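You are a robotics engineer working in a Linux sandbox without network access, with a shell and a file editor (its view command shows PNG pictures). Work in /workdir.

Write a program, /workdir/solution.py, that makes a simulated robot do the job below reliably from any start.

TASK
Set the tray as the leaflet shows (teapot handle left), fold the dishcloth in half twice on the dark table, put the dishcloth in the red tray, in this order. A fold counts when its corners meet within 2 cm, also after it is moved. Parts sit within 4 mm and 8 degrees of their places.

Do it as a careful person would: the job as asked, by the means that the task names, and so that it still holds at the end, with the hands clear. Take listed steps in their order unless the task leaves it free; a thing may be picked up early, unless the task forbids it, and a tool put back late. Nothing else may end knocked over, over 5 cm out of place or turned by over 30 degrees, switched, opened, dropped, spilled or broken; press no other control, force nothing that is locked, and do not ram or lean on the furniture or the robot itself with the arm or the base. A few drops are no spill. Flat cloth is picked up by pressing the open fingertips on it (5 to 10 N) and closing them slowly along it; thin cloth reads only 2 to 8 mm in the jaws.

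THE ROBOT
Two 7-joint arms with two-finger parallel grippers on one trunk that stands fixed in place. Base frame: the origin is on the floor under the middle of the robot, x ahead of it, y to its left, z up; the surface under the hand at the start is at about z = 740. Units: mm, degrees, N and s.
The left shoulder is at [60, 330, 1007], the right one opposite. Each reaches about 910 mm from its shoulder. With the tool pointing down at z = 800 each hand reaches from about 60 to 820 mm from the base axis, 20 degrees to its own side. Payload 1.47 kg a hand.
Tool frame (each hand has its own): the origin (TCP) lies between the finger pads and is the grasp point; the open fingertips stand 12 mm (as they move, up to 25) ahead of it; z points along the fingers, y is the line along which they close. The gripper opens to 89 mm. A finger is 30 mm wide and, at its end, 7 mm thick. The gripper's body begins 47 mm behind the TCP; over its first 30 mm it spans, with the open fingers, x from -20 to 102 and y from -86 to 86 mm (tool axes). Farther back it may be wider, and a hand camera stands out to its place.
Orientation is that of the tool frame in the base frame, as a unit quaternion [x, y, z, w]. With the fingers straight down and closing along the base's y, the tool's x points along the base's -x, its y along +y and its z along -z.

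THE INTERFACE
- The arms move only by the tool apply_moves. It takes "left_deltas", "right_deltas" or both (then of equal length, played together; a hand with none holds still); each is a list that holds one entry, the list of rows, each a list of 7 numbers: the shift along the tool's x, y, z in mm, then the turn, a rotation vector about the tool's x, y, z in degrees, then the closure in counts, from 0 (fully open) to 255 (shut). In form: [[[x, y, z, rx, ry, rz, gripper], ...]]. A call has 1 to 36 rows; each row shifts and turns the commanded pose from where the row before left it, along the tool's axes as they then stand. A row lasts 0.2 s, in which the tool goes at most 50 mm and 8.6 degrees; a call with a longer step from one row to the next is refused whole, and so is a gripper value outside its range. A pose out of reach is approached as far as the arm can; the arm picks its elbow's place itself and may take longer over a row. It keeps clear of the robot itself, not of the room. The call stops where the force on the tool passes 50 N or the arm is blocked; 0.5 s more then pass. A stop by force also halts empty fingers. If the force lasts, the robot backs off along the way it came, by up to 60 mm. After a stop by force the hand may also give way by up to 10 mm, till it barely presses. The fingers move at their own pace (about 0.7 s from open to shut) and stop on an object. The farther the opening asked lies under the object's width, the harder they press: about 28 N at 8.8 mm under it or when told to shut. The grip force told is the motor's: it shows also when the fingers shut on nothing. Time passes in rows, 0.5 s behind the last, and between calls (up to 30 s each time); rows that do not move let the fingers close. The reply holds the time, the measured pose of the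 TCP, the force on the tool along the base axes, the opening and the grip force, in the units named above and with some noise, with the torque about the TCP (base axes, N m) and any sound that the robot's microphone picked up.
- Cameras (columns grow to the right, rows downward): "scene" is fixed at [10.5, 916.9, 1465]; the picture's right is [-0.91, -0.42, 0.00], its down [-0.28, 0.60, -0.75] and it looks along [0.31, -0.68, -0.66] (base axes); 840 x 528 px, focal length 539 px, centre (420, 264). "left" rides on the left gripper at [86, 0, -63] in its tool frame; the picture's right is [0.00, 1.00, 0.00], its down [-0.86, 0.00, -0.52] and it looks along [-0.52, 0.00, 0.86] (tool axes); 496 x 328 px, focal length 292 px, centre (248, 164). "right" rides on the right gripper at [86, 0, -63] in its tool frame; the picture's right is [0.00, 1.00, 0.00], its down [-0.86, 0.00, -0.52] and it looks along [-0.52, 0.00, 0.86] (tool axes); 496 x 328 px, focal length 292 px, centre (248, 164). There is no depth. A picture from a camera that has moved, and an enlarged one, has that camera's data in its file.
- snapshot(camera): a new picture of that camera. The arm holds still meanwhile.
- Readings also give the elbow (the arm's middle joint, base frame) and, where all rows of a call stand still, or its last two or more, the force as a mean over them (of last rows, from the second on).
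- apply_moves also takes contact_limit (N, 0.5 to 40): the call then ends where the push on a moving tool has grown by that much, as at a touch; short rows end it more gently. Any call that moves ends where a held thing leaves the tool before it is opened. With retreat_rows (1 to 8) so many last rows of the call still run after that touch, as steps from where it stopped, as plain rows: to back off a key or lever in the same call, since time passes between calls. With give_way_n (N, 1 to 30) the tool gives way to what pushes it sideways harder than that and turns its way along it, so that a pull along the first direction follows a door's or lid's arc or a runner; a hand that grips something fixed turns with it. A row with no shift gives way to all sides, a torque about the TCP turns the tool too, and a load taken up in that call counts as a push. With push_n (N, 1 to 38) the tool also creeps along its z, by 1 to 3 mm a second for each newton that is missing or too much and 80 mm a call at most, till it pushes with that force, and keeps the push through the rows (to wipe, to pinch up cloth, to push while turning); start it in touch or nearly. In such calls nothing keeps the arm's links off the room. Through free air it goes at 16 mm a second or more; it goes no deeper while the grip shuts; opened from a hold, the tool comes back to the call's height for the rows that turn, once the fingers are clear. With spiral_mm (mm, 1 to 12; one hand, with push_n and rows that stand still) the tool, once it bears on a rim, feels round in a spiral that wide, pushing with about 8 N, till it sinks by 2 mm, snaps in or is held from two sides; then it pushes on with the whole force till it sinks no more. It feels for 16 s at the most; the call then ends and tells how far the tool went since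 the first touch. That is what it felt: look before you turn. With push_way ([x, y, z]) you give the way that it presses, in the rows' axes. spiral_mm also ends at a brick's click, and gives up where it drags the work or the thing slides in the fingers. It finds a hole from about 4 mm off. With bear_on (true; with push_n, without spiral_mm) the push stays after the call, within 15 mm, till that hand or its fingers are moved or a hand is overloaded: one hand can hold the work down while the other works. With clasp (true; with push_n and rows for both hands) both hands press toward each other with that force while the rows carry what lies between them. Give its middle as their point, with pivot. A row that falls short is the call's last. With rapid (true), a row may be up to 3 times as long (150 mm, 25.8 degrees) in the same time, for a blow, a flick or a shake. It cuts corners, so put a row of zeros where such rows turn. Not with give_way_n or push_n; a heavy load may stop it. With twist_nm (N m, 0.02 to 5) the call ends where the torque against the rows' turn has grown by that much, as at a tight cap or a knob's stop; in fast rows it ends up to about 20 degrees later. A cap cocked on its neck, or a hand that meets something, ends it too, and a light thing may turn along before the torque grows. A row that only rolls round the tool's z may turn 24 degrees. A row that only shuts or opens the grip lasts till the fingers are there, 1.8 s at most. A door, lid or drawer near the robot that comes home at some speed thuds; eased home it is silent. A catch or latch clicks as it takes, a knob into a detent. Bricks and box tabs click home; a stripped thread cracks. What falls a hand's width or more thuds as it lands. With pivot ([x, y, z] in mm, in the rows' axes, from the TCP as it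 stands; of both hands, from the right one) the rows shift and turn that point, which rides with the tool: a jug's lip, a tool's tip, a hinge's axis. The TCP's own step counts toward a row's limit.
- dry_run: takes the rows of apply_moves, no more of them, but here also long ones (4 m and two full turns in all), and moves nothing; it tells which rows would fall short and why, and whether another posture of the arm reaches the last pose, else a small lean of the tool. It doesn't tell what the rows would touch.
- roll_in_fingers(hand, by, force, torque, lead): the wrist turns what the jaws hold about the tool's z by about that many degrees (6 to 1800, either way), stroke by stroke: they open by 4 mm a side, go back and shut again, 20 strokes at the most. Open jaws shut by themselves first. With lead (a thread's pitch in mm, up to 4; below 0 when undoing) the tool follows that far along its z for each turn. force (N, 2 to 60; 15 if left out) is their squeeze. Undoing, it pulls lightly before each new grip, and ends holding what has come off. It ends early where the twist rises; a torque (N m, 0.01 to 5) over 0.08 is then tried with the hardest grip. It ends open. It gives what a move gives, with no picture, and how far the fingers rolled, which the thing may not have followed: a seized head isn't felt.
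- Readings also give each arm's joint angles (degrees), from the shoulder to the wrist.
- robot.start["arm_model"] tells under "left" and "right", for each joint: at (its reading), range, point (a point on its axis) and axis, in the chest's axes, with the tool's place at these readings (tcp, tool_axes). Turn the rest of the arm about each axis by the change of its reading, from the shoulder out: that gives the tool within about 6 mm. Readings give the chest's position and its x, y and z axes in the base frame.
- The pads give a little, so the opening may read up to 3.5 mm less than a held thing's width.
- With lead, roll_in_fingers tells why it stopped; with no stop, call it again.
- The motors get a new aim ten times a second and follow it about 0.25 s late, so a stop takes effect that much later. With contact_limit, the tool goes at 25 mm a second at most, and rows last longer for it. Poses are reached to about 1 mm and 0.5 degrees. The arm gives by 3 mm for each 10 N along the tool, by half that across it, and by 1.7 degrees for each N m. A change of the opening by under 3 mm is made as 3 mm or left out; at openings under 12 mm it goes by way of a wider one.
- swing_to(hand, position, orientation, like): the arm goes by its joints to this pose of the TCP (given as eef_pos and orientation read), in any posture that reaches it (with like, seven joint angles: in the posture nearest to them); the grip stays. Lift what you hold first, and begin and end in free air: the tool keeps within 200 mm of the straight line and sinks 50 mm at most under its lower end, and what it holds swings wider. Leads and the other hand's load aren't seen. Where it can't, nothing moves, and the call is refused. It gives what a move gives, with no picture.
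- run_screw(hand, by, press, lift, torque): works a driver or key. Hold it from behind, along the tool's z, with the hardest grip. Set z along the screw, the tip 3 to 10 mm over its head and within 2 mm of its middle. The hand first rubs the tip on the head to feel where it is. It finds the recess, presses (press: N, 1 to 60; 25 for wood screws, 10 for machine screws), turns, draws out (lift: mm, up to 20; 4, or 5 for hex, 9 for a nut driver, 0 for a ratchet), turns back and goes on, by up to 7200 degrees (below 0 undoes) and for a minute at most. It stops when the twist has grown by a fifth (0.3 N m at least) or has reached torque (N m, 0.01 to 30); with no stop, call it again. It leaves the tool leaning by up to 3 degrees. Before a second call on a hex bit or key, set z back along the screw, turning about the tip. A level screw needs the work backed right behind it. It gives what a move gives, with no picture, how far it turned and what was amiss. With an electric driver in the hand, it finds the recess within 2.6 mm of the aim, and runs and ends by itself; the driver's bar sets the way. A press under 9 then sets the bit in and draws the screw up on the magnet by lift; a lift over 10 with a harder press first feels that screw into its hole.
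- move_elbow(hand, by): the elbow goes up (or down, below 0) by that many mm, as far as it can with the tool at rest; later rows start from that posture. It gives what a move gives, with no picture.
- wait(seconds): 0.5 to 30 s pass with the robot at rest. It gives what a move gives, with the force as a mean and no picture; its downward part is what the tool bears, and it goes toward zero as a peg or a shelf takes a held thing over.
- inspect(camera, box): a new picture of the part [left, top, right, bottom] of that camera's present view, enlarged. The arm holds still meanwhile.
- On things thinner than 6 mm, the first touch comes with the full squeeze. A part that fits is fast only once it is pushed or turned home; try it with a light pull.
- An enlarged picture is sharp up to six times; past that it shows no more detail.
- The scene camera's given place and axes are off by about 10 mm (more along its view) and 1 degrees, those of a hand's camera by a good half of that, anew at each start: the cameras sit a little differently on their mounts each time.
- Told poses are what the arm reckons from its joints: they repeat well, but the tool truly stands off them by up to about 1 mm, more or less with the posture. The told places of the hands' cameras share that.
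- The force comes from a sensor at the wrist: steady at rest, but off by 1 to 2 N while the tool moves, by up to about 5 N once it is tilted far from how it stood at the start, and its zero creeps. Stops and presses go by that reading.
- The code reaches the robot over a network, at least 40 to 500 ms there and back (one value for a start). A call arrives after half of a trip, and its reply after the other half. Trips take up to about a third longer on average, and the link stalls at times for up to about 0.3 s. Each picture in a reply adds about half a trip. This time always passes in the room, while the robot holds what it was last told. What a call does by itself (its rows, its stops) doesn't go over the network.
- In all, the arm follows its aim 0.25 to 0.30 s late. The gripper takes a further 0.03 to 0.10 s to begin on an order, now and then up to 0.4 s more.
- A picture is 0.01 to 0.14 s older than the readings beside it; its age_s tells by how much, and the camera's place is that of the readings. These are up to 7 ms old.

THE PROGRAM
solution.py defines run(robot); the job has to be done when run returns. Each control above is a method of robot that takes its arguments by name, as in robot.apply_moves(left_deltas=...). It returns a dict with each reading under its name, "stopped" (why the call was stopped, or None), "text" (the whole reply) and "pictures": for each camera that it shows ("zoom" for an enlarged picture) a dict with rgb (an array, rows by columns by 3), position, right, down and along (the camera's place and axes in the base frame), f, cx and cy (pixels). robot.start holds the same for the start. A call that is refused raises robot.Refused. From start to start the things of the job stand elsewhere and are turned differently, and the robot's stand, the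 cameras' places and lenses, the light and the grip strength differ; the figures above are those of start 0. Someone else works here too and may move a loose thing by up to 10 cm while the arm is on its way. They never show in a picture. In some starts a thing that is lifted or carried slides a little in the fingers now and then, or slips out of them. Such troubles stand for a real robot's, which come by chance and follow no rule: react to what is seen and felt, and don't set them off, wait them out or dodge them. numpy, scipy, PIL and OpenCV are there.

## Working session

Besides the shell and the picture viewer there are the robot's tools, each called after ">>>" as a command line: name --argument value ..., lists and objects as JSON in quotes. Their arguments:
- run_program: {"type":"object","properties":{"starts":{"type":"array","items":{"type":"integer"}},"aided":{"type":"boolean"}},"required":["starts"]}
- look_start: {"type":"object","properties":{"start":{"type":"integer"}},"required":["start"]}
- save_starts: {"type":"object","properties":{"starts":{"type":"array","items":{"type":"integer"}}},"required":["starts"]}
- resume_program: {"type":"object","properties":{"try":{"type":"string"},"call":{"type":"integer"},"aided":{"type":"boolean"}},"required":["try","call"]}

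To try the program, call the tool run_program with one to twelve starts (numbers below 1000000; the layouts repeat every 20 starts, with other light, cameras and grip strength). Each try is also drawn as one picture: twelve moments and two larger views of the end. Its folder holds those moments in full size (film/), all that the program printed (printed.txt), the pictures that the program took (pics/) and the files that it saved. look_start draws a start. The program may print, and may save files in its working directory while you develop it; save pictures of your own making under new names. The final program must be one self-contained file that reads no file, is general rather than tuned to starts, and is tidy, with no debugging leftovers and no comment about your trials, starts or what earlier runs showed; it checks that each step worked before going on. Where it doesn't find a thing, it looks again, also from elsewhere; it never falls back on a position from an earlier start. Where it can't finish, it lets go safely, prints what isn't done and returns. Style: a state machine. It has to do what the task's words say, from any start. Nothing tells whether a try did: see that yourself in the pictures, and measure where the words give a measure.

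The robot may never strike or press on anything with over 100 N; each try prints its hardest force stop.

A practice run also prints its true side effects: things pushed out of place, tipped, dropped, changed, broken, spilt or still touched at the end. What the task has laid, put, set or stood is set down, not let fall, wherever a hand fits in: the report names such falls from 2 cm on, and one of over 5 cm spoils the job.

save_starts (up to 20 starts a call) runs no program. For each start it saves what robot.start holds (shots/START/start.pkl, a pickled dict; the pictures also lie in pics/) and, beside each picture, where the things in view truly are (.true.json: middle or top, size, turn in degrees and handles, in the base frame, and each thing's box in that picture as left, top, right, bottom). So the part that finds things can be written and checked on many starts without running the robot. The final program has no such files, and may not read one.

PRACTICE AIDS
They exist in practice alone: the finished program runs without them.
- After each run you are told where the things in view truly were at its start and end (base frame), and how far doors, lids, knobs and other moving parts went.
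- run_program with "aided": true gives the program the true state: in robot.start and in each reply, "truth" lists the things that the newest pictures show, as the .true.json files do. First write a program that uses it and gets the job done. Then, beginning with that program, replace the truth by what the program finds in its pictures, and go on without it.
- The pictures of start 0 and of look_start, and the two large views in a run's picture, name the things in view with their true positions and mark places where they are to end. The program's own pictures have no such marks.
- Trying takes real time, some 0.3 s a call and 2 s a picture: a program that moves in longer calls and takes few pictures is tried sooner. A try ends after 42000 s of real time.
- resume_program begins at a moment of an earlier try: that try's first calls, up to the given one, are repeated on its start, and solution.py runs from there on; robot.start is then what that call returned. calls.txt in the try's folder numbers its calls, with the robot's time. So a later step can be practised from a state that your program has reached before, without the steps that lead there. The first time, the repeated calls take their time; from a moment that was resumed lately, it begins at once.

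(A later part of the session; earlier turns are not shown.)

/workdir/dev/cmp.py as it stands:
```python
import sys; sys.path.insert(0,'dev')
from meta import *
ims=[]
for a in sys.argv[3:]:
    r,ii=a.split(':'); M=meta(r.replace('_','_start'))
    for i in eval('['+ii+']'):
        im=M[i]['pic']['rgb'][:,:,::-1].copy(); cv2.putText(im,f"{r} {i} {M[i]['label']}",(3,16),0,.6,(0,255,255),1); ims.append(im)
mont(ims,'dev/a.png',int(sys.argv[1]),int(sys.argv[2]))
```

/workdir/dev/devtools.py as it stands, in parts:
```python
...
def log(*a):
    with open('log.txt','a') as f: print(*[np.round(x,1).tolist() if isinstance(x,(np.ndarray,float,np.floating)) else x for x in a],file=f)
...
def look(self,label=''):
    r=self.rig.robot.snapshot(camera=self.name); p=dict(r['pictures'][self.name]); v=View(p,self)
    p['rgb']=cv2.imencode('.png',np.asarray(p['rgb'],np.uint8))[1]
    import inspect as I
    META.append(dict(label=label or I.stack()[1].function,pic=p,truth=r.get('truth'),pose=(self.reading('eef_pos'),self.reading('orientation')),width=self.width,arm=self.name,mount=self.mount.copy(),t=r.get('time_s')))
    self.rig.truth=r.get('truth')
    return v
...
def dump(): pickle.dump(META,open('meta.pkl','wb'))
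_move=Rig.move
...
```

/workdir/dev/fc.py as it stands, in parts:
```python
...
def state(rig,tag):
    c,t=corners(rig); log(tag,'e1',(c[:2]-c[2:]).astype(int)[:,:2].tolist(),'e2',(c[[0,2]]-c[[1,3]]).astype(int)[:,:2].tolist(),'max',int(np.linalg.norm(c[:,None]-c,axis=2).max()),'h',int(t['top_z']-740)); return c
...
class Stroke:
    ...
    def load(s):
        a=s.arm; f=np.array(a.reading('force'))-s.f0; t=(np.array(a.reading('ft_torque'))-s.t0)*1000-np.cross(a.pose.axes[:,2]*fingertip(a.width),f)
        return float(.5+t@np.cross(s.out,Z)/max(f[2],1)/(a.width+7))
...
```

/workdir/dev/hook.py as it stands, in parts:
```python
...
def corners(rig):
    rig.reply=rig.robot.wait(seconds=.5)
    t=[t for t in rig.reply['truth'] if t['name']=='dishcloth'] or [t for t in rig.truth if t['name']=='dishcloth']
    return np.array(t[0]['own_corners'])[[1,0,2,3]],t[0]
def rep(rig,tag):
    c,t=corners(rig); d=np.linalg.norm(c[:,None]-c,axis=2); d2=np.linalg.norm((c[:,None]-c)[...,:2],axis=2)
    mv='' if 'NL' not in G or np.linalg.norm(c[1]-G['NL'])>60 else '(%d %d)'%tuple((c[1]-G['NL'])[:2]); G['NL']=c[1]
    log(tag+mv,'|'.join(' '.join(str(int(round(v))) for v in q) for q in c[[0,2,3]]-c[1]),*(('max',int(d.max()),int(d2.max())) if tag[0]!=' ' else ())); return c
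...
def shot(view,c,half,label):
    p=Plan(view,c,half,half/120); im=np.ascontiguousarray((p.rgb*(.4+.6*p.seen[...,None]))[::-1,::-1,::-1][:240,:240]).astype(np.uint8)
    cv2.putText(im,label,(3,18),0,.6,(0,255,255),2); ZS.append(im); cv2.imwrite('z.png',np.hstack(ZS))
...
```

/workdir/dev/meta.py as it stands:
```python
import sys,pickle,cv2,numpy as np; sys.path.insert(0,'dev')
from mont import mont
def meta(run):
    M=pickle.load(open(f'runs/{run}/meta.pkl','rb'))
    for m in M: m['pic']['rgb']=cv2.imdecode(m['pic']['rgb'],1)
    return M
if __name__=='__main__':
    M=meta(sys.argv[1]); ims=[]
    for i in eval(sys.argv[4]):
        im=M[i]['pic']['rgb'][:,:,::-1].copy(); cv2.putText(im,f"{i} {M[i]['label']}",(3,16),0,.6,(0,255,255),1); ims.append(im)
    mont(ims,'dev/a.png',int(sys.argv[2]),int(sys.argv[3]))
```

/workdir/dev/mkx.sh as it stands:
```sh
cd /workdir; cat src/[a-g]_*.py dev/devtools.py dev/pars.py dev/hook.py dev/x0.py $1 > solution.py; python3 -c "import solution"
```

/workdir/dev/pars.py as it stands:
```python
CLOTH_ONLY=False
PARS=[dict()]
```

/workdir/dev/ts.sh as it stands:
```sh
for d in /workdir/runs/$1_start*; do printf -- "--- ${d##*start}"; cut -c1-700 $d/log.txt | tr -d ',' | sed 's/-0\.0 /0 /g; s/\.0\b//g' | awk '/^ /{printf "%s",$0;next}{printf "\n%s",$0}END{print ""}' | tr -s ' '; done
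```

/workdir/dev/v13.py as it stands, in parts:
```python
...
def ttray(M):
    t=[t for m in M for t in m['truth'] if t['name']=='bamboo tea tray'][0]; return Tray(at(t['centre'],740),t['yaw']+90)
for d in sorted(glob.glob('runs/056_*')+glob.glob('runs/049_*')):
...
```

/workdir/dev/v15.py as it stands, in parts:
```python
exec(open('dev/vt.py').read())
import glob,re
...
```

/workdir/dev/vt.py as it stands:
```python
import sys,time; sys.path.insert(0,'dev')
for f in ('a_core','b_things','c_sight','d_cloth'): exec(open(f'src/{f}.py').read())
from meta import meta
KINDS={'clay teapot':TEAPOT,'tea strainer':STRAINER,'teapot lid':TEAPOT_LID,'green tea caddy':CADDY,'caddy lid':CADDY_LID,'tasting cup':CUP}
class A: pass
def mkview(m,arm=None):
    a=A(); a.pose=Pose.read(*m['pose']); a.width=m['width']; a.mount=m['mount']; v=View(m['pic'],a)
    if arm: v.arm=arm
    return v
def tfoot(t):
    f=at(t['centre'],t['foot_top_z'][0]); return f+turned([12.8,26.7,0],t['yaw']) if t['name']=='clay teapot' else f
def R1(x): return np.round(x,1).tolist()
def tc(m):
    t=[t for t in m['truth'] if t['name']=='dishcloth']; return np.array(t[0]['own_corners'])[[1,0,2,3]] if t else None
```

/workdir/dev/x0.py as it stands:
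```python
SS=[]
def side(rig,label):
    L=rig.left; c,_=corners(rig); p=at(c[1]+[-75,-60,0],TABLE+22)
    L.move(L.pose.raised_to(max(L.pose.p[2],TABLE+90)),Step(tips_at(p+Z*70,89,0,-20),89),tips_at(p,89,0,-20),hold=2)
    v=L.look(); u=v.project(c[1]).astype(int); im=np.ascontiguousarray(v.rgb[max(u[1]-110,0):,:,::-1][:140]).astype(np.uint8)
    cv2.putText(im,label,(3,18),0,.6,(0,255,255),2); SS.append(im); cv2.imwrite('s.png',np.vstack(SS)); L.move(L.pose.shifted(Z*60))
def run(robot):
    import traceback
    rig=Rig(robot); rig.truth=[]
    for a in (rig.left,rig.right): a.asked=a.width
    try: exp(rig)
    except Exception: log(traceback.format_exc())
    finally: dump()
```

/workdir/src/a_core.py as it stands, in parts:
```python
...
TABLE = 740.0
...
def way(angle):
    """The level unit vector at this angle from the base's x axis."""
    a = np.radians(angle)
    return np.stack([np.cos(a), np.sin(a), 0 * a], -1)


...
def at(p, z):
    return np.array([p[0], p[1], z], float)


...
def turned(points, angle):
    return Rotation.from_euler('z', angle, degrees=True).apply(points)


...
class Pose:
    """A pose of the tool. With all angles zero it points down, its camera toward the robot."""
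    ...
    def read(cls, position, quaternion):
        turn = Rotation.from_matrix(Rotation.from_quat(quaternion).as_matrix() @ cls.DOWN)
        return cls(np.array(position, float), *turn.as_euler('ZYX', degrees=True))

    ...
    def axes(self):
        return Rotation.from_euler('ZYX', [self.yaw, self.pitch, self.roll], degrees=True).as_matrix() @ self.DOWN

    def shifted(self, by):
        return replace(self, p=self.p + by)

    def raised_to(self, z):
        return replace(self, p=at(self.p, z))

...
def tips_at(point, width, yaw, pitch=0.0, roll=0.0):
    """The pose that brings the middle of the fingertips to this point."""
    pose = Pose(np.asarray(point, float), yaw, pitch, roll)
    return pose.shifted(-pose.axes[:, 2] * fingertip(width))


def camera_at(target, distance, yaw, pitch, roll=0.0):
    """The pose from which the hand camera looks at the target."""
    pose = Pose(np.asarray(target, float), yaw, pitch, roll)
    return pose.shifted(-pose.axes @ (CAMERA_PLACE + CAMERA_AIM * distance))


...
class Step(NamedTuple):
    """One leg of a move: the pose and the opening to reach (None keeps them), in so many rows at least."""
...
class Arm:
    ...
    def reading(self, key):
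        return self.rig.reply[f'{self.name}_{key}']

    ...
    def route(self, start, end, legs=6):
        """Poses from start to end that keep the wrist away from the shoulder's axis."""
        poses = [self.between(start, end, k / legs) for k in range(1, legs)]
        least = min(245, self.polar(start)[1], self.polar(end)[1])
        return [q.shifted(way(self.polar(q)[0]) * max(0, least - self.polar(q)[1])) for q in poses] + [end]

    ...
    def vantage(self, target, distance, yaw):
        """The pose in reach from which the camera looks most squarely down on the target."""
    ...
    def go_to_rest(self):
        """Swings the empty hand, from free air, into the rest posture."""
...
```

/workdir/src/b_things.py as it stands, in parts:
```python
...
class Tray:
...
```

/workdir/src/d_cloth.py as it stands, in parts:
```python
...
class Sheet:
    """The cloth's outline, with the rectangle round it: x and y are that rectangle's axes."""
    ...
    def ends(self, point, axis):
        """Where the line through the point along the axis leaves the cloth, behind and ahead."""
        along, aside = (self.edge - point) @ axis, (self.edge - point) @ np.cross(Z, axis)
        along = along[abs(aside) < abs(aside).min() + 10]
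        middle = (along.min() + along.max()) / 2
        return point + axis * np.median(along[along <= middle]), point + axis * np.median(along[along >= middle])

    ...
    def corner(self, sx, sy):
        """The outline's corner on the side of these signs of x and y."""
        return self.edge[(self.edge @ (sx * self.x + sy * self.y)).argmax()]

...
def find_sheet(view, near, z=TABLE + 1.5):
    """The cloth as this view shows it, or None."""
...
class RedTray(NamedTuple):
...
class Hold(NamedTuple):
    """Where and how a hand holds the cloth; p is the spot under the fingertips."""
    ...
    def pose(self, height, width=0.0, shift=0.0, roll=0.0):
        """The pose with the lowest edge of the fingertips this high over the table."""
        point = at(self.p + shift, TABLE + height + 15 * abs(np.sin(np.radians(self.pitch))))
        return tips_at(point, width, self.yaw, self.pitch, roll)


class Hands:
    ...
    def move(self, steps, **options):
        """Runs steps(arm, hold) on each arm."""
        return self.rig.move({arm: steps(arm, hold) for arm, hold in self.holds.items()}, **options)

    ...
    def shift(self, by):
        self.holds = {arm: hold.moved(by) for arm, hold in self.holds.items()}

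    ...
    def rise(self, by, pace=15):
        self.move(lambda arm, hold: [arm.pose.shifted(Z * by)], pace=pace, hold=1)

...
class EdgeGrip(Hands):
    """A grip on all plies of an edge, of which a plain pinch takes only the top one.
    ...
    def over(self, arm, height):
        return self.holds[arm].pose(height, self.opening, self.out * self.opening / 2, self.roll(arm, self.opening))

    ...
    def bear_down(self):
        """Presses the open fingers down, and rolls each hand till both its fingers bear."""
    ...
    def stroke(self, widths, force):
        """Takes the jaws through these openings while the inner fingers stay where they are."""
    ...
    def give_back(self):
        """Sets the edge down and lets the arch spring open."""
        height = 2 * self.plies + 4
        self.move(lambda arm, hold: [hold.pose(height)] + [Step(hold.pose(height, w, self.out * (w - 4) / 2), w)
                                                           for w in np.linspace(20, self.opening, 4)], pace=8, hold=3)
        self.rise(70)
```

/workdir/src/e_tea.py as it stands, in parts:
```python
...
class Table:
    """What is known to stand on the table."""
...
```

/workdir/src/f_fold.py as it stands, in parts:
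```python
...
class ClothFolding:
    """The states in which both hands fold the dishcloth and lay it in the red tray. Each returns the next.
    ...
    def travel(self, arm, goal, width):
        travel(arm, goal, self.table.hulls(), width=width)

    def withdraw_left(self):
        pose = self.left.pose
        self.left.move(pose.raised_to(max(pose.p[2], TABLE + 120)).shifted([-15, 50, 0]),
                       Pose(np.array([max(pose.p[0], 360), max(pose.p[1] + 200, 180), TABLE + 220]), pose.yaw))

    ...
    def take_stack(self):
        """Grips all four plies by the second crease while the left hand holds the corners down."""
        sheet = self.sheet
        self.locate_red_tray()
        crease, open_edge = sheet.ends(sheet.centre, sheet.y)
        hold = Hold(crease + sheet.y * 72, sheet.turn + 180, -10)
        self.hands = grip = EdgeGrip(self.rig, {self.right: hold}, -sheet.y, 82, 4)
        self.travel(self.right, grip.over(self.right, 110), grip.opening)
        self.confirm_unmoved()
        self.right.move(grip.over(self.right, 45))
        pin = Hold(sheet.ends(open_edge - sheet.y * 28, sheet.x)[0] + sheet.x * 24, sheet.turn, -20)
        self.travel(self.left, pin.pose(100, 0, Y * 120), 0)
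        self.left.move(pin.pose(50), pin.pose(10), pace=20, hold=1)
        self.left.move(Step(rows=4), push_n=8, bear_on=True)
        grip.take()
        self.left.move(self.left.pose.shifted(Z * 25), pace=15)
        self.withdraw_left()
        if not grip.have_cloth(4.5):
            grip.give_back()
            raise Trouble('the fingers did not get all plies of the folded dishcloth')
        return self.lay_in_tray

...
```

View /workdir/runs/063_start138/z.png

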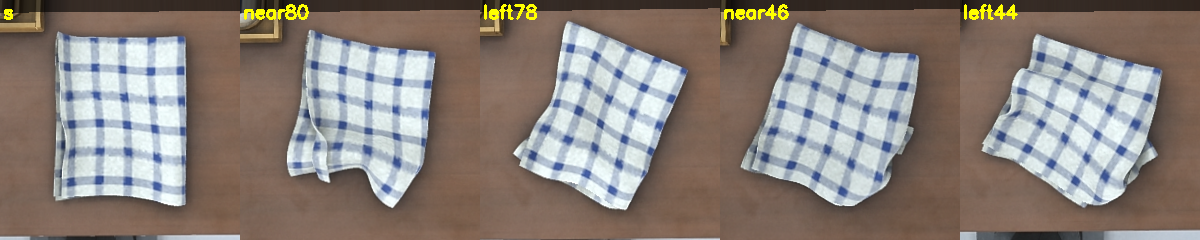

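```bash
cd /workdir && cat > dev/mkr.py <<'E'
# embeds what a resumed cloth job needs, keyed by the right camera's focal length
exec(open('dev/vt.py').read())
import pickle,os
D=pickle.load(open('dev/resume.pkl','rb')) if os.path.exists('dev/resume.pkl') else {}
for r in sys.argv[1:]:
    M=meta(r.replace('_','_start')); i=[k for k,m in enumerate(M) if m['label'].startswith('confirm') and m['arm']=='right'][0]-1
    s=find_sheet(mkview(M[i]),tc(M[i]).mean(0)); T={t['name']:t for m in M for t in m['truth']}
    D[round(M[i]['pic']['f'],2)]=dict(mount={m['arm']:m['mount'].tolist() for m in M},edge=s.edge.tolist(),sq=s.squares.round(2).tolist(),tray=T['bamboo tea tray']['centre'])
pickle.dump(D,open('dev/resume.pkl','wb'))
open('dev/rdata.py','w').write('RD='+repr(D)+'''
def job_of(rig):
    d=RD[round(rig.right.look().f,2)]; t=Table(); t.tray=Tray(at(d['tray'],TABLE)); t.leaflet=np.array([[*(t.tray.centre+Y*k)[:2],90,835] for k in (-50,50)])
    t.red_tray=RedTray(t.tray.centre+[-85,-625,0],0); job=ClothFolding(rig,t,None)
    for a in (rig.left,rig.right): a.mount=np.array(d['mount'][a.name]); a.calibrated=True
    job.flat=Sheet(np.array(d['edge']),np.array(d['sq']),True); job.sheet=Sheet(np.array(d['edge']),np.array(d['sq']),True); job.sheet.centre=at(corners(rig)[1]['centre'],TABLE); job.folds=1
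    return job
def go(state,until=None):
    job=state.__self__; n=0
    while state and state.__name__!=until and n<3:
        try: state=state()
        except Trouble as e: state=e.remedy or job.recover; n+=1
def top(rig,label):
    R=rig.right; c,t=corners(rig); t=at(t['centre'],749); R.move(R.pose.raised_to(max(R.pose.p[2],840)),Step(R.vantage(t,300,180),89),hold=2); v=R.look(); shot(v,t,125,label); return find_sheet(v,t,749)
''')
E
sed -i 's#dev/x0.py \$1#dev/x0.py dev/rdata.py $1#' dev/mkx.sh; python3 dev/mkr.py 062_138 062_140 062_141 062_142 062_143 062_144
cat > dev/x1.py <<'E'
def lay(job,path,end):
    rig=job.rig; red, arm = job.table.red_tray, job.right; y=way(red.turn + 90)
    hold=Hold(red.centre+y*end, red.turn + 180); rep(rig,' grip'); arm.look()
    for b,h in path: arm.move(hold.pose(h,0,y*b),pace=15,hold=1); rep(rig,' P'); arm.look()
    arm.move(*[Step(hold.pose(18, w, -y * (w - 12) / 2), w) for w in (36, 60, 85)], hold=3); rep(rig,' open')
    arm.move(arm.pose.shifted(Z * 60), Step(hold.pose(60, 0, -y * 32), 0, 4), pace=15, hold=1); rep(rig,' up'); arm.look()
    arm.move(hold.pose(16, 0, -y * 32), pace=8, hold=1); arm.move(Step(rows=3), push_n=4); job.hands.rise(70, 20); rep(rig,'END'); top(rig,'end')
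def exp(rig):
    job=job_of(rig); go(job.check_stack,'lay_in_tray')
    lay(job,((240,55),(200,115),(40,115),(35,55),(0,18)),-12)
E
sh dev/mkx.sh dev/x1.py
```

```text
(no output)
```

>>> resume_program --try "062_start138" --call 244 --aided true

```text
start 138: the program ran to its end; ended at 523 s after 53 calls; force stops 0; side effects: none; picture: runs/064_start138/film.png
truly, at the start (base frame, mm): clay teapot middle [393.0, 223.0, 772.0], turned -93.0 degrees; tea strainer middle [355.0, 73.0, 758.0], turned 76.0 degrees; teapot lid middle [366.0, -45.0, 756.0], turned 94.0 degrees; green tea caddy middle [455.0, 119.0, 775.0], turned 0.0 degrees; caddy lid middle [442.0, -32.0, 750.0], turned 90.0 degrees; tasting cup middle [500.0, 327.0, 765.0], turned 2.0 degrees; tasting cup middle [337.0, 438.0, 765.0], turned -24.0 degrees; tasting cup middle [567.0, 440.0, 765.0], turned 68.0 degrees; tasting cup middle [484.0, 415.0, 765.0], turned -104.0 degrees; dishcloth middle [469.0, -234.0, 741.0], its own corners [[301.0, -83.0, 741.0], [287.0, -356.0, 741.0], [630.0, -379.0, 741.0], [643.0, -105.0, 742.0]], 100% lying open; dark table top [630.0, -100.0, 740.0], turned -90.0 degrees; towel basket top [500.0, -500.0, 745.0], turned -90.0 degrees; bamboo tea tray middle [585.0, 125.0, 748.0], turned -90.0 degrees; red tray middle [500.0, -500.0, 755.0], turned -90.0 degrees; tea tray leaflet middle [824.0, 104.0, 873.0], turned -81.0 degrees
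truly, at the end (base frame, mm): clay teapot middle [632.0, 172.0, 780.0], turned -179.0 degrees; tea strainer middle [620.0, 146.0, 796.0], turned 95.0 degrees; teapot lid middle [621.0, 146.0, 823.0], turned 124.0 degrees; green tea caddy middle [626.0, 37.0, 783.0], turned -9.0 degrees; caddy lid middle [626.0, 37.0, 814.0], turned 92.0 degrees; tasting cup middle [533.0, 30.0, 773.0], turned -29.0 degrees; tasting cup middle [533.0, 221.0, 773.0], turned 47.0 degrees; tasting cup middle [533.0, 158.0, 773.0], turned 8.0 degrees; tasting cup middle [533.0, 94.0, 773.0], turned 146.0 degrees; dishcloth middle [500.0, -512.0, 754.0], its own corners [[437.0, -466.0, 746.0], [444.0, -428.0, 746.0], [437.0, -437.0, 772.0], [445.0, -478.0, 746.0]], 27% lying open; dark table top [630.0, -100.0, 740.0], turned -90.0 degrees; towel basket top [500.0, -510.0, 745.0], turned -90.0 degrees; red tray middle [500.0, -510.0, 755.0], turned -90.0 degrees; bamboo tea tray middle [585.0, 125.0, 748.0], turned -90.0 degrees
```

```bash
cd /workdir && sh dev/ts.sh 064; python3 dev/cmp.py 4 300 064_138:4,5,6,7,8,9,10,11
```

```text
--- 138
STACK 7 0 10|5 -9 13|11 -2 -1 max 16 11 sz 183 143 st -4 7 w 0 10.8 grip(1 -2) 5 1 11|4 -8 12|11 -1 -1 P 6 1 8|6 -14 4|11 -2 -1 P -2 13 10|-7 12 31|9 -5 0 P -3 11 11|-9 11 33|7 -6 0 P(-4 7) 11 54 0|7 54 9|9 -11 0 P(2 3) 4 32 3|0 22 34|7 -12 0 open(-1 -10) 6 39 0|0 30 26|8 -11 0 up(0 0) 6 39 0|0 30 26|8 -11 0
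END(0 1) 7 38 0|0 29 26|8 -12 0 max 50 50
```

View /workdir/dev/a.png

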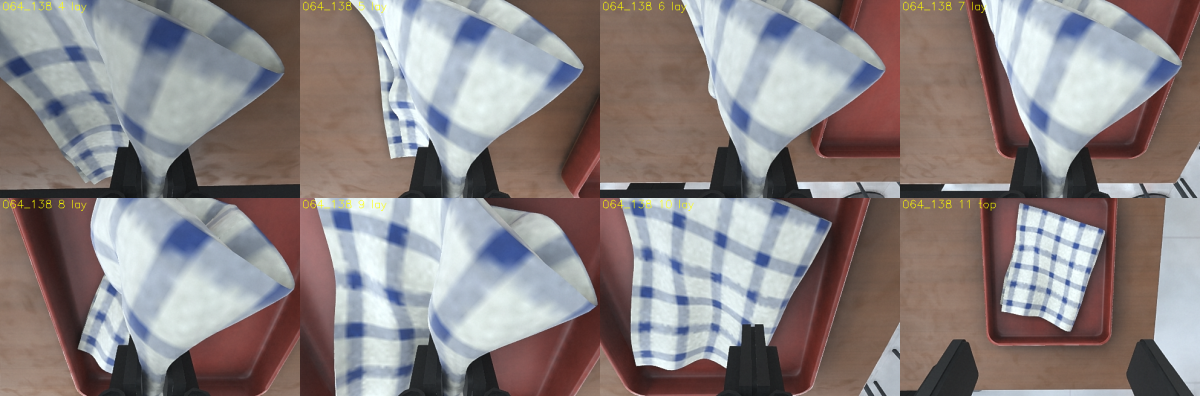

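```bash
cd /workdir && grep -h -A3 STACK runs/05[3-9]_start*/log.txt | grep -v ' sz\|^ w\|--' | tr '\n' ';' | cut -c1-1500; cat > dev/x1.py <<'E'
def lay(job,path,end):
    rig=job.rig; red, arm = job.table.red_tray, job.right; y=way(red.turn + 90)
    hold=Hold(red.centre+y*end, red.turn + 180); rep(rig,' grip')
    for b,h in path: arm.move(hold.pose(h,0,y*b),pace=15,hold=1); rep(rig,' P'); rig.left.look()
    arm.move(*[Step(hold.pose(18, w, -y * (w - 12) / 2), w) for w in (25, 40, 55)], hold=3); rep(rig,' open'); rig.left.look()
    arm.move(arm.pose.shifted(Z * 60), Step(hold.pose(60, 0, -y * 32), 0, 4), pace=15, hold=1); rep(rig,' up'); rig.left.look()
    arm.move(hold.pose(16, 0, -y * 25), pace=8, hold=1); arm.move(Step(rows=3), push_n=4); job.hands.rise(70, 20); rep(rig,'END'); rig.left.look(); job.withdraw_left(); top(rig,'end')
def exp(rig):
    job=job_of(rig); go(job.check_stack,'lay_in_tray'); c=job.table.red_tray.centre
    L=rig.left; p=camera_at(at(c+[-60,90,0],770),260,50,-35); L.move(Step(p.raised_to(900),89),p,hold=2)
    lay(job,((240,45),(160,50),(100,50),(50,48),(20,38),(3,22),(0,18)),-15)
E
sh dev/mkx.sh dev/x1.py
```

```text
STACK 1 -7 10|10 -15 11|10 -5 -2 max 21 18; size [174.0, 143.0] stag [-9.0, 12.0] toperr [-0.0, 2.0] 2 0;w 0.0 10.9;_TRAY 2 0 0|4 -19 -7|12 0 -7 max 20 20;STACK(1 -1) -6 -20 6|1 -32 13|12 -5 -2 max 34 32; size [177.0, 145.0] stag [-0.0, 26.0] 1 0;_TRAY -1 -18 8|1 -36 12|11 -2 -2 max 38 36;STACK(1 -1) -6 -16 8|-2 -24 13|9 -4 -2 max 27 24; size [176.0, 141.0] stag [3.0, 17.0] 2 0;_TRAY -10 -26 11|-8 -41 15|13 -1 -1 max 47 45;STACK(0 -1) 5 -2 11|7 -11 11|12 -3 -1 max 17 13; size [178.0, 137.0] stag [-5.0, 9.0] 2 0;_TRAY 4 5 9|4 -8 10|17 4 -2 max 21 17;STACK(0 1) 0 5 0|5 -5 5|13 -4 -2 max 15 15; size [175.0, 142.0] stag [-5.0, 6.0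] 2 0;_TRAY 2 14 -2|3 0 4|11 -3 -2 max 19 19;STACK(-1 -1) 2 -7 10|19 -9 9|11 -3 -2 max 22 21; size [175.0, 141.0] stag [-14.0, 7.0] 2 0;_TRAY 1 -2 1|8 -16 -5|10 0 -5 max 18 17;STACK(1 -1) 7 14 12|11 5 14|11 -4 -2 max 23 18; size [176.0, 146.0] stag [-4.0, 10.0] 2 0;_TRAY 7 14 12|7 -4 15|11 -2 -1 max 21 18;STACK(-14 -7) 8 19 5|5 -10 11|13 -4 -2 max 29 29; size [175.0, 155.0] stag [3.0, 23.0] 1 0;_TRAY 9 16 2|4 -7 8|11 -8 -2 max 24 24;STACK(1 -2) 9 24 3|16 15 8|11 -4 -2 max 28 28; size [176.0, 153.0] stag [-4.0, 8.0] 2 0;STOP 468.8 the move fell short [('left', [354.0, 164.0, 902.0], [-16.0, -18.0, 48.0, 140.0, 7.0, 63.0, -40.0])] ['left hand out of reach, approached as far as the arm can: row 1 (row 1: the arm would meet the other arm; short by 5.0 mm and 8.0 degrees)'];STACK(1 -1) 2 18 7|11 4 11|10 -3 -2 max 24 22; size [176.0, 151.0] stag [-7.0, 15.0] 2
```

>>> resume_program --try "062_start138" --call 244 --aided true

```text
start 138: the program ran to its end; ended at 532 s after 62 calls; force stops 0; side effects: none; picture: runs/065_start138/film.png
truly, at the start (base frame, mm): clay teapot middle [393.0, 223.0, 772.0], turned -93.0 degrees; tea strainer middle [355.0, 73.0, 758.0], turned 76.0 degrees; teapot lid middle [366.0, -45.0, 756.0], turned 94.0 degrees; green tea caddy middle [455.0, 119.0, 775.0], turned 0.0 degrees; caddy lid middle [442.0, -32.0, 750.0], turned 90.0 degrees; tasting cup middle [500.0, 327.0, 765.0], turned 2.0 degrees; tasting cup middle [337.0, 438.0, 765.0], turned -24.0 degrees; tasting cup middle [567.0, 440.0, 765.0], turned 68.0 degrees; tasting cup middle [484.0, 415.0, 765.0], turned -104.0 degrees; dishcloth middle [469.0, -234.0, 741.0], its own corners [[301.0, -83.0, 741.0], [287.0, -356.0, 741.0], [630.0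, -379.0, 741.0], [643.0, -105.0, 742.0]], 100% lying open; dark table top [630.0, -100.0, 740.0], turned -90.0 degrees; towel basket top [500.0, -500.0, 745.0], turned -90.0 degrees; bamboo tea tray middle [585.0, 125.0, 748.0], turned -90.0 degrees; red tray middle [500.0, -500.0, 755.0], turned -90.0 degrees; tea tray leaflet middle [824.0, 104.0, 873.0], turned -81.0 degrees
truly, at the end (base frame, mm): clay teapot middle [632.0, 172.0, 780.0], turned -179.0 degrees; tea strainer middle [620.0, 146.0, 796.0], turned 95.0 degrees; teapot lid middle [621.0, 146.0, 823.0], turned 124.0 degrees; green tea caddy middle [626.0, 37.0, 783.0], turned -9.0 degrees; caddy lid middle [626.0, 37.0, 814.0], turned 92.0 degrees; tasting cup middle [533.0, 30.0, 773.0], turned -29.0 degrees; tasting cup middle [533.0, 221.0, 773.0], turned 47.0 degrees; tasting cup middle [533.0, 158.0, 773.0], turned 8.0 degrees; tasting cup middle [533.0, 94.0, 773.0], turned 146.0 degrees; dishcloth middle [502.0, -477.0, 753.0], its own corners [[428.0, -404.0, 773.0], [438.0, -408.0, 772.0], [418.0, -446.0, 752.0], [444.0, -404.0, 776.0]], 27% lying open; dark table top [630.0, -100.0, 740.0], turned -90.0 degrees; towel basket top [500.0, -500.0, 745.0], turned -90.0 degrees; red tray middle [500.0, -500.0, 755.0], turned -90.0 degrees; bamboo tea tray middle [585.0, 125.0, 748.0], turned -90.0 degrees
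```

```bash
cd /workdir && sh dev/ts.sh 065; python3 dev/cmp.py 4 330 065_138:4,5,6,7,8,10,11,13
```

```text
--- 138
STACK 7 0 10|5 -9 13|11 -2 -1 max 16 11 sz 183 143 st -4 7 w 0 10.4
STOP 488.8 the move fell short [('left' [361 -83 937] [2 15 62 113 -31 61 -84])] ['left hand out of reach approached as far as the arm can: row 7 (row 7: the arm would meet the other arm; short by 34 mm and 3 degrees)'] grip(1 -1) 5 -2 12|4 -10 13|12 -3 -1 P 9 -2 11|6 -36 6|12 -3 -1 P 9 -4 11|0 -42 3|11 -4 -1 P(4 -46) 9 -6 10|-4 -48 5|11 -3 -2 P(-6 -48) 9 -1 12|-2 -43 34|15 7 -4 P 12 -8 1|-5 -27 -34|16 5 0 P(1 1) 10 -5 0|-6 -37 -26|15 1 1 P(-1 -1) 10 -3 -1|-5 -40 -21|16 0 3 open(0 0) 10 -3 -1|-6 -40 -22|16 0 3 up(0 0) 10 -3 -1|-6 -40 -22|16 0 3
END(-1 0) 10 -4 -1|-10 -42 -21|16 0 3 max 54 49
```

View /workdir/dev/a.png

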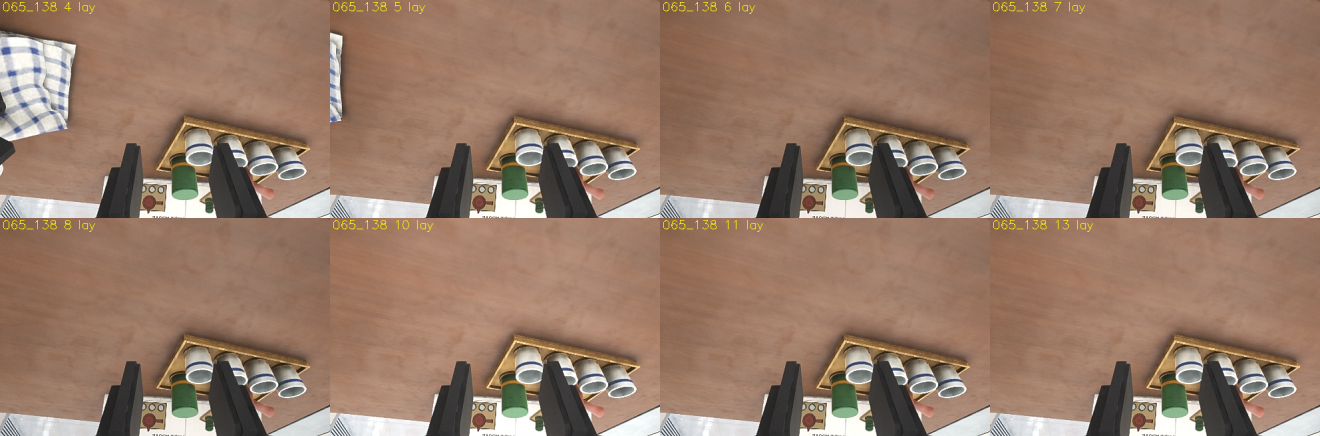

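```bash
cd /workdir && cat > dev/x1.py <<'E'
def tg(job,s,hem,op,F=10):
    rig=job.rig; L,R=rig.left,rig.right
    crease, oe = s.ends(s.centre-s.x*30, s.y); h=Hold(crease + s.y * hem, s.turn + 180, -10)
    g=EdgeGrip(rig,{R:h},-s.y,op,4); job.travel(R,g.over(R,45),op)
    p=tips_at(at(s.corner(-1,1)+[5,0,0],TABLE+25),89,-25,-28); job.travel(L,p.shifted([0,100,70]),89); L.move(p,hold=1)
    g.bear_down(); L.look(); ws=np.linspace(op,20,13)[1:]
    for k in range(3): g.stroke(ws[4*k:4*k+4],F); L.look(); rep(rig,' s')
    g.stroke([0],F); L.look(); log(R.width); R.move(h.pose(24),pace=8,hold=2); L.look(); rep(rig,' up'); R.move(h.pose(50,0,-s.y*40),pace=15,hold=1); L.look(); rep(rig,' drag')
    g.shift(-s.y*60); g.give_back(); L.look(); rep(rig,'END'); job.withdraw_left()
def exp(rig):
    job=job_of(rig); s=top(rig,'s'); tg(job,s,72,82)
E
sh dev/mkx.sh dev/x1.py
```

```text
(no output)
```

>>> resume_program --try "062_start138" --call 244 --aided true

```text
start 138: the program ran to its end; ended at 495 s after 38 calls; force stops 0; side effects: none; picture: runs/066_start138/film.png
truly, at the start (base frame, mm): clay teapot middle [393.0, 223.0, 772.0], turned -93.0 degrees; tea strainer middle [355.0, 73.0, 758.0], turned 76.0 degrees; teapot lid middle [366.0, -45.0, 756.0], turned 94.0 degrees; green tea caddy middle [455.0, 119.0, 775.0], turned 0.0 degrees; caddy lid middle [442.0, -32.0, 750.0], turned 90.0 degrees; tasting cup middle [500.0, 327.0, 765.0], turned 2.0 degrees; tasting cup middle [337.0, 438.0, 765.0], turned -24.0 degrees; tasting cup middle [567.0, 440.0, 765.0], turned 68.0 degrees; tasting cup middle [484.0, 415.0, 765.0], turned -104.0 degrees; dishcloth middle [469.0, -234.0, 741.0], its own corners [[301.0, -83.0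, 741.0], [287.0, -356.0, 741.0], [630.0, -379.0, 741.0], [643.0, -105.0, 742.0]], 100% lying open; dark table top [630.0, -100.0, 740.0], turned -90.0 degrees; towel basket top [500.0, -500.0, 745.0], turned -90.0 degrees; bamboo tea tray middle [585.0, 125.0, 748.0], turned -90.0 degrees; red tray middle [500.0, -500.0, 755.0], turned -90.0 degrees; tea tray leaflet middle [824.0, 104.0, 873.0], turned -81.0 degrees
truly, at the end (base frame, mm): clay teapot middle [632.0, 172.0, 780.0], turned -179.0 degrees; tea strainer middle [620.0, 146.0, 796.0], turned 95.0 degrees; teapot lid middle [621.0, 146.0, 823.0], turned 124.0 degrees; green tea caddy middle [626.0, 37.0, 783.0], turned -9.0 degrees; caddy lid middle [626.0, 37.0, 814.0], turned 92.0 degrees; tasting cup middle [533.0, 30.0, 773.0], turned -29.0 degrees; tasting cup middle [533.0, 221.0, 773.0], turned 47.0 degrees; tasting cup middle [533.0, 158.0, 773.0], turned 8.0 degrees; tasting cup middle [533.0, 94.0, 773.0], turned 146.0 degrees; dishcloth middle [401.0, -129.0, 747.0], its own corners [[312.0, -64.0, 742.0], [319.0, -67.0, 752.0], [318.0, -82.0, 751.0], [323.0, -66.0, 741.0]], 25% lying open; dark table top [630.0, -100.0, 740.0], turned -90.0 degrees; bamboo tea tray middle [585.0, 125.0, 748.0], turned -90.0 degrees; red tray middle [500.0, -500.0, 755.0], turned -90.0 degrees
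```

```bash
cd /workdir && sh dev/ts.sh 066; python3 dev/cmp.py 4 380 066_138:2,3,4,5,6,7,8,9
```

```text
--- 138 s 7 0 10|5 -9 13|11 -2 -1 s(-1 -5) 7 0 10|6 -9 12|12 -2 -1 s(4 16) 7 0 10|8 -10 14|12 -3 -1
12.4 up(1 13) 6 -3 10|3 -17 7|11 -4 -1 drag 8 0 5|8 -16 4|12 0 -1
END(1 3) 7 -3 10|6 -18 9|11 -2 -1 max 21 18
```

View /workdir/dev/a.png

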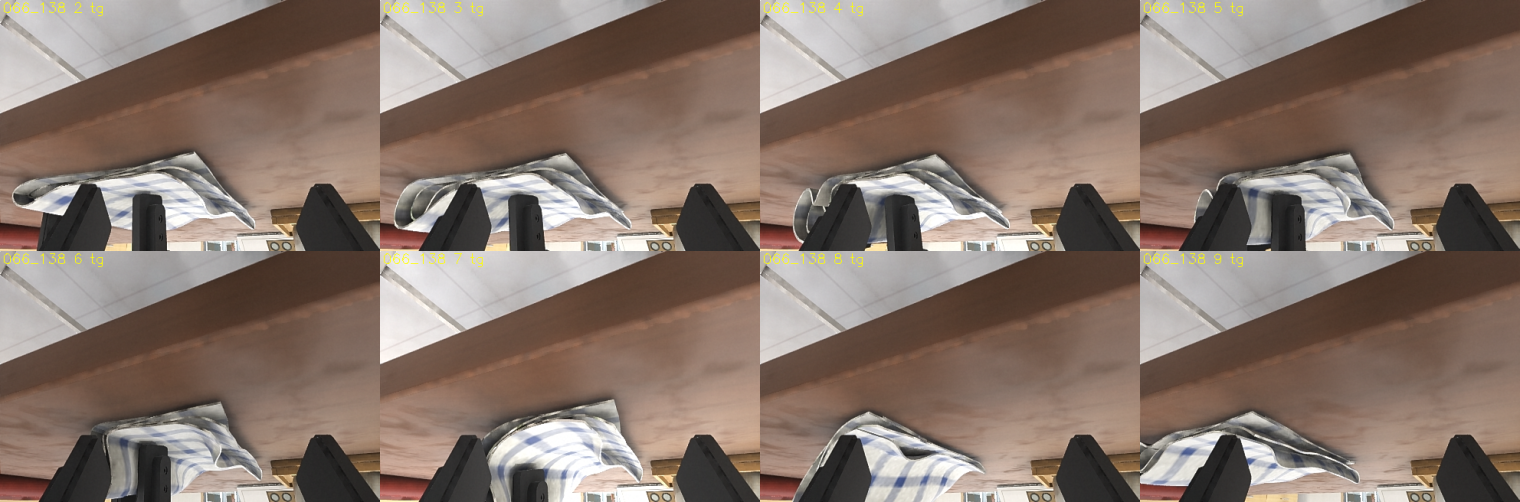

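```bash
cd /workdir && cat > dev/x1.py <<'E'
def exp(rig):
    job=job_of(rig); R=rig.right; rig.left.go_to_rest()
    for yaw,sg in ((270,1),(90,-1)):
      for y in (-200,-100):
        R.go_to_rest(); job.travel(R,Pose(np.array([330.,y,900]),yaw),30); out=[]
        for x,lean in ((305,45),(255,45),(205,25),(205,35),(205,45),(205,55)):
            p=tips_at([x,y,800],30,yaw,0,sg*lean); rig.reply=rig.robot.wait(seconds=.5); s=_move(rig,{R:[p]},hold=1)
            why=[l.split('(row')[-1][3:60] for l in rig.reply['text'].split('\n') if 'reach' in l]
            out.append((x,lean,round(np.linalg.norm(R.pose.p-p.p)),why))
            if (x,lean)==(205,45): J=np.round(R.reading('joint angles')).tolist(),np.round(R.reading('elbow')).tolist(); im=rig.robot.snapshot(camera='scene')['pictures']['scene']['rgb']; SS.append(np.asarray(im,np.uint8)[20:300,300:660,::-1])
        log(yaw,y,out,J); R.move(Pose(np.array([330.,y,900]),yaw))
    cv2.imwrite('s.png',np.hstack(SS))
E
sh dev/mkx.sh dev/x1.py
```

```text
(no output)
```

>>> resume_program --try "062_start138" --call 244 --aided true

```text
start 138: the program ran to its end; ended at 551 s after 74 calls; force stops 0; side effects: none; picture: runs/067_start138/film.png
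truly, at the start (base frame, mm): clay teapot middle [393.0, 223.0, 772.0], turned -93.0 degrees; tea strainer middle [355.0, 73.0, 758.0], turned 76.0 degrees; teapot lid middle [366.0, -45.0, 756.0], turned 94.0 degrees; green tea caddy middle [455.0, 119.0, 775.0], turned 0.0 degrees; caddy lid middle [442.0, -32.0, 750.0], turned 90.0 degrees; tasting cup middle [500.0, 327.0, 765.0], turned 2.0 degrees; tasting cup middle [337.0, 438.0, 765.0], turned -24.0 degrees; tasting cup middle [567.0, 440.0, 765.0], turned 68.0 degrees; tasting cup middle [484.0, 415.0, 765.0], turned -104.0 degrees; dishcloth middle [469.0, -234.0, 741.0], its own corners [[301.0, -83.0, 741.0], [287.0, -356.0, 741.0], [630.0, -379.0, 741.0], [643.0, -105.0, 742.0]], 100% lying open; dark table top [630.0, -100.0, 740.0], turned -90.0 degrees; towel basket top [500.0, -500.0, 745.0], turned -90.0 degrees; bamboo tea tray middle [585.0, 125.0, 748.0], turned -90.0 degrees; red tray middle [500.0, -500.0, 755.0], turned -90.0 degrees; tea tray leaflet middle [824.0, 104.0, 873.0], turned -81.0 degrees
truly, at the end (base frame, mm): clay teapot middle [632.0, 172.0, 780.0], turned -179.0 degrees; green tea caddy middle [626.0, 37.0, 783.0], turned -9.0 degrees; caddy lid middle [626.0, 37.0, 814.0], turned 92.0 degrees; tasting cup middle [533.0, 30.0, 773.0], turned -29.0 degrees; tasting cup middle [533.0, 221.0, 773.0], turned 47.0 degrees; tasting cup middle [533.0, 158.0, 773.0], turned 8.0 degrees; tasting cup middle [533.0, 94.0, 773.0], turned 146.0 degrees; dishcloth middle [405.0, -89.0, 745.0], its own corners [[320.0, -21.0, 742.0], [327.0, -21.0, 752.0], [325.0, -30.0, 755.0], [331.0, -23.0, 741.0]], 27% lying open; dark table top [630.0, -100.0, 740.0], turned -90.0 degrees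; bamboo tea tray middle [585.0, 125.0, 748.0], turned -90.0 degrees; red end cap middle [500.0, 685.0, 753.0], turned 90.0 degrees; orange offer flag middle [580.0, 700.0, 773.0], turned -90.0 degrees
```

```bash
cd /workdir && sh dev/ts.sh 067
```

```text
--- 138
270 -200 [(305 45 38 [" the arm would meet the robot's body; short by 7 mm and"]) (255 45 75 [" the arm would meet the robot's body; short by 25 mm an"]) (205 25 114 [" the arm would meet the robot's body; short by 38 mm an"]) (205 35 118 [" the arm would meet the robot's body; short by 39 mm an"]) (205 45 122 [" the arm would meet the robot's body; short by 41 mm an"]) (205 55 126 [" the arm would meet the robot's body; short by 31 mm an"])] ([-127 48 153 179 -62 38 -12] [-33 -494 1237])
270 -100 [(305 45 0 []) (255 45 0 []) (205 25 1 []) (205 35 1 []) (205 45 1 []) (205 55 1 [])] ([53 -26 41 173 -49 39 43] [-21 -382 1289])
90 -200 [(305 45 34 [" the arm would meet the robot's body; short by 4 mm and"]) (255 45 70 [' joint 4 at its end (1 is at the shoulder); short by 21']) (205 25 109 [" the arm would meet the robot's body; short by 36 mm an"]) (205 35 114 [" the arm would meet the robot's body; short by 2 mm and"]) (205 45 117 [" the arm would meet the robot's body; short by 3 mm and"]) (205 55 121 [" the arm would meet the robot's body; short by 3 mm and"])] ([48 -48 -21 181 -62 33 170] [-49 -478 1241])
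90 -100 [(305 45 22 [" the arm would meet the robot's body; short by 8 mm and"]) (255 45 65 [" the arm would meet the robot's body; short by 32 mm an"]) (205 25 1 []) (205 35 4 [" the arm would meet the robot's body; short by 0 mm and"]) (205 45 8 [" the arm would meet the robot's body; short by 0 mm and"]) (205 55 13 [" the arm would meet the robot's body; short by 0 mm and"])] ([75 -39 -20 181 -64 26 173] [39 -477 1265])
```

View /workdir/runs/067_start138/s.png

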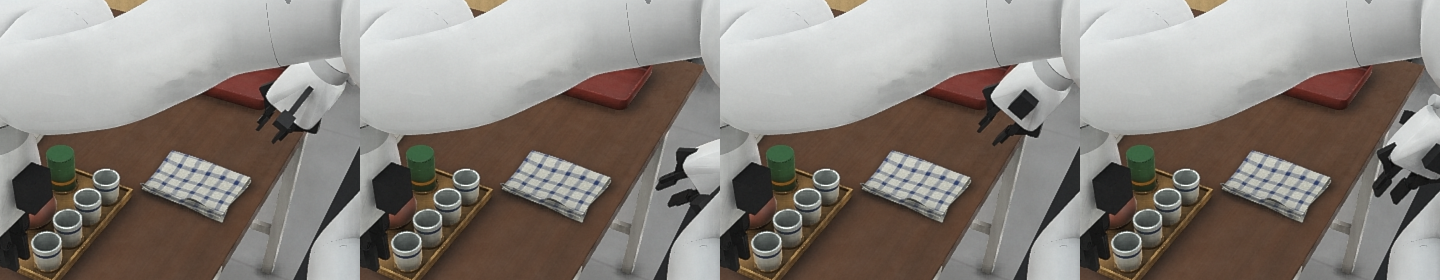

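```bash
cd /workdir && cat > dev/x2.py <<'E'
def slide(job,frm,to,yaw,turn,F=4):
    R=job.right; a=Hold(frm,yaw); b=Hold(to,yaw+turn)
    job.travel(R,a.pose(50,70),70); R.move(a.pose(14,70),pace=10,hold=1); R.move(Step(rows=5),push_n=F,bear_on=True); rep(job.rig,' on')
    R.move(b.pose(0,70).raised_to(R.pose.p[2]),pace=8,push_n=F,bear_on=True); R.move(R.pose.shifted(Z*50),pace=10,hold=1); rep(job.rig,' slid')
def lower_tip(p,w,yaw,lean):
    q=tips_at(p,w,yaw,0,lean); n=q.axes[:,1]*np.sign(q.axes[2,1]); return q.shifted(n*w/2)
def scoop(job,xe,y,over=35,lean=45):
    R=job.right; f=lambda dx,dz,w: Step(lower_tip([xe+dx,y,TABLE+dz],w,270,lean),w)
    R.move(f(-over-20,70,85),f(-over-20,-28,85),pace=20,hold=1); R.look()
    R.move(f(-8,-28,85),pace=8,hold=1); R.look()
    R.move(f(-6,-10,60),f(-2,2,40),f(0,4,20),pace=5,hold=1); R.look(); R.move(Step(f(0,4,5).pose,0,3),hold=3); R.look(); log(' w',R.width); rep(job.rig,' grip')
def lay(job,lean=45):
    R=job.right; rig=job.rig; red=job.table.red_tray; p=R.pose
    R.move(p.shifted([25,0,70]),p.shifted([130,0,175]),pace=15,hold=1); rep(rig,' hang'); R.look()
    f=lambda dx,h,l=35: tips_at(red.centre+turned([dx,-18,h],red.turn),0,90+red.turn,0,l)
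    s=R.move(*R.route(R.pose,f(-140,195)),f(-130,160),pace=25,hold=2); rep(rig,' over')
    R.move(f(-60,130),f(20,55),f(58,14),pace=10,hold=1); rep(rig,' laid'); R.look()
    p=R.pose; n=p.axes[:,1]*np.sign(p.axes[2,1]); p=p.shifted(n*12); R.move(Step(p,30,3),hold=1); rep(rig,' open')
    x=way(red.turn); R.move(p.shifted(x*12+Z*10),p.shifted(x*35+Z*30),p.shifted(x*45+Z*70),pace=6,hold=1); R.look(); rep(rig,'END'); top(rig,'end')
E
cat dev/x2.py > dev/x1.py; cat >> dev/x1.py <<'E'
def exp(rig):
    job=job_of(rig); rig.left.go_to_rest(); s=top(rig,'s'); xe=job.table.tray.centre[0]+45-345; rep(rig,'S')
    near=s.ends(s.centre,s.x)[0]; y=max(s.centre[1],-80); slide(job,near+s.x*80,at((xe+45,y),TABLE),s.turn+180,-s.turn)
    scoop(job,xe,y+18); lay(job)
E
sh dev/mkx.sh dev/x1.py
```

```text
(no output)
```

>>> resume_program --try "062_start138" --call 244 --aided true

```text
start 138: the program ran to its end; ended at 510 s after 39 calls; force stops 1, the hardest at 51 N; side effects: none; picture: runs/068_start138/film.png
truly, at the start (base frame, mm): clay teapot middle [393.0, 223.0, 772.0], turned -93.0 degrees; tea strainer middle [355.0, 73.0, 758.0], turned 76.0 degrees; teapot lid middle [366.0, -45.0, 756.0], turned 94.0 degrees; green tea caddy middle [455.0, 119.0, 775.0], turned 0.0 degrees; caddy lid middle [442.0, -32.0, 750.0], turned 90.0 degrees; tasting cup middle [500.0, 327.0, 765.0], turned 2.0 degrees; tasting cup middle [337.0, 438.0, 765.0], turned -24.0 degrees; tasting cup middle [567.0, 440.0, 765.0], turned 68.0 degrees; tasting cup middle [484.0, 415.0, 765.0], turned -104.0 degrees; dishcloth middle [469.0, -234.0, 741.0], its own corners [[301.0, -83.0, 741.0], [287.0, -356.0, 741.0], [630.0, -379.0, 741.0], [643.0, -105.0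, 742.0]], 100% lying open; dark table top [630.0, -100.0, 740.0], turned -90.0 degrees; towel basket top [500.0, -500.0, 745.0], turned -90.0 degrees; bamboo tea tray middle [585.0, 125.0, 748.0], turned -90.0 degrees; red tray middle [500.0, -500.0, 755.0], turned -90.0 degrees; tea tray leaflet middle [824.0, 104.0, 873.0], turned -81.0 degrees
truly, at the end (base frame, mm): clay teapot middle [632.0, 172.0, 780.0], turned -179.0 degrees; green tea caddy middle [626.0, 37.0, 783.0], turned -9.0 degrees; caddy lid middle [626.0, 37.0, 814.0], turned 92.0 degrees; tasting cup middle [533.0, 30.0, 773.0], turned -29.0 degrees; tasting cup middle [533.0, 221.0, 773.0], turned 47.0 degrees; tasting cup middle [533.0, 158.0, 773.0], turned 8.0 degrees; tasting cup middle [533.0, 94.0, 773.0], turned 146.0 degrees; dishcloth middle [286.0, -82.0, 715.0], its own corners [[277.0, -27.0, 631.0], [255.0, -34.0, 638.0], [254.0, -47.0, 638.0], [281.0, -36.0, 640.0]], 15% lying open; dark table top [630.0, -100.0, 740.0], turned -90.0 degrees; red end cap middle [500.0, 685.0, 753.0], turned 90.0 degrees; orange offer flag middle [580.0, 700.0, 773.0], turned -90.0 degrees; bamboo tea tray middle [585.0, 125.0, 748.0], turned -90.0 degrees
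```

```bash
cd /workdir && sh dev/ts.sh 068; python3 dev/cmp.py 4 330 068_138:2,3,4,5,6,7,8,9
```

```text
--- 138
S 7 0 10|5 -9 13|11 -2 -1 max 16 11 on(0 0) 7 0 10|5 -12 16|11 -2 -1 slid -22 -7 7|-23 -20 7|4 -9 9
STOP 471.4 the move fell short [('right' [150 -62 788] [-28 4 126 161 -65 54 64])] ["right hand out of reach approached as far as the arm can: row 17 (row 17: the arm would meet the robot's body; short by 17 mm and 0 degrees)"]
STOP 472.5 the move fell short [('right' [150 -62 789] [-28 4 126 161 -65 54 64])] ["right hand out of reach approached as far as the arm can: row 1 (row 1: the arm would meet the robot's body; short by 6 mm and 0 degrees)"]
STOP 473.6 the move fell short [('right' [150 -62 789] [-28 4 126 161 -65 54 64])] ["right hand out of reach approached as far as the arm can: row 1 (row 1: the arm would meet the robot's body; short by 5 mm and 0 degrees)"]
STOP 475.3 the move fell short [('right' [150 -62 789] [-28 4 126 161 -65 54 64])] ["right hand out of reach approached as far as the arm can: row 1 (row 1: the arm would meet the robot's body; short by 10 mm and 0 degrees)"] w 13.6 grip(0 0) -22 -7 7|-23 -20 7|4 -9 9 hang(0 0) -22 -7 7|-23 -20 7|4 -9 9 over(0 0) -22 -7 7|-23 -20 7|4 -9 9
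STOP 495.2 stopped in row 26 (right hand): the force on the tool passed its limit at 51 N (the readings are from after the stop); t [('right' [470 -417 791] [-58 56 63 99 -41 96 111])] [] laid(0 0) -22 -7 7|-23 -20 7|4 -9 9 open(0 0) -22 -7 7|-23 -20 7|4 -9 9
END(0 0) -22 -7 7|-23 -20 7|4 -9 9 max 31 30
```

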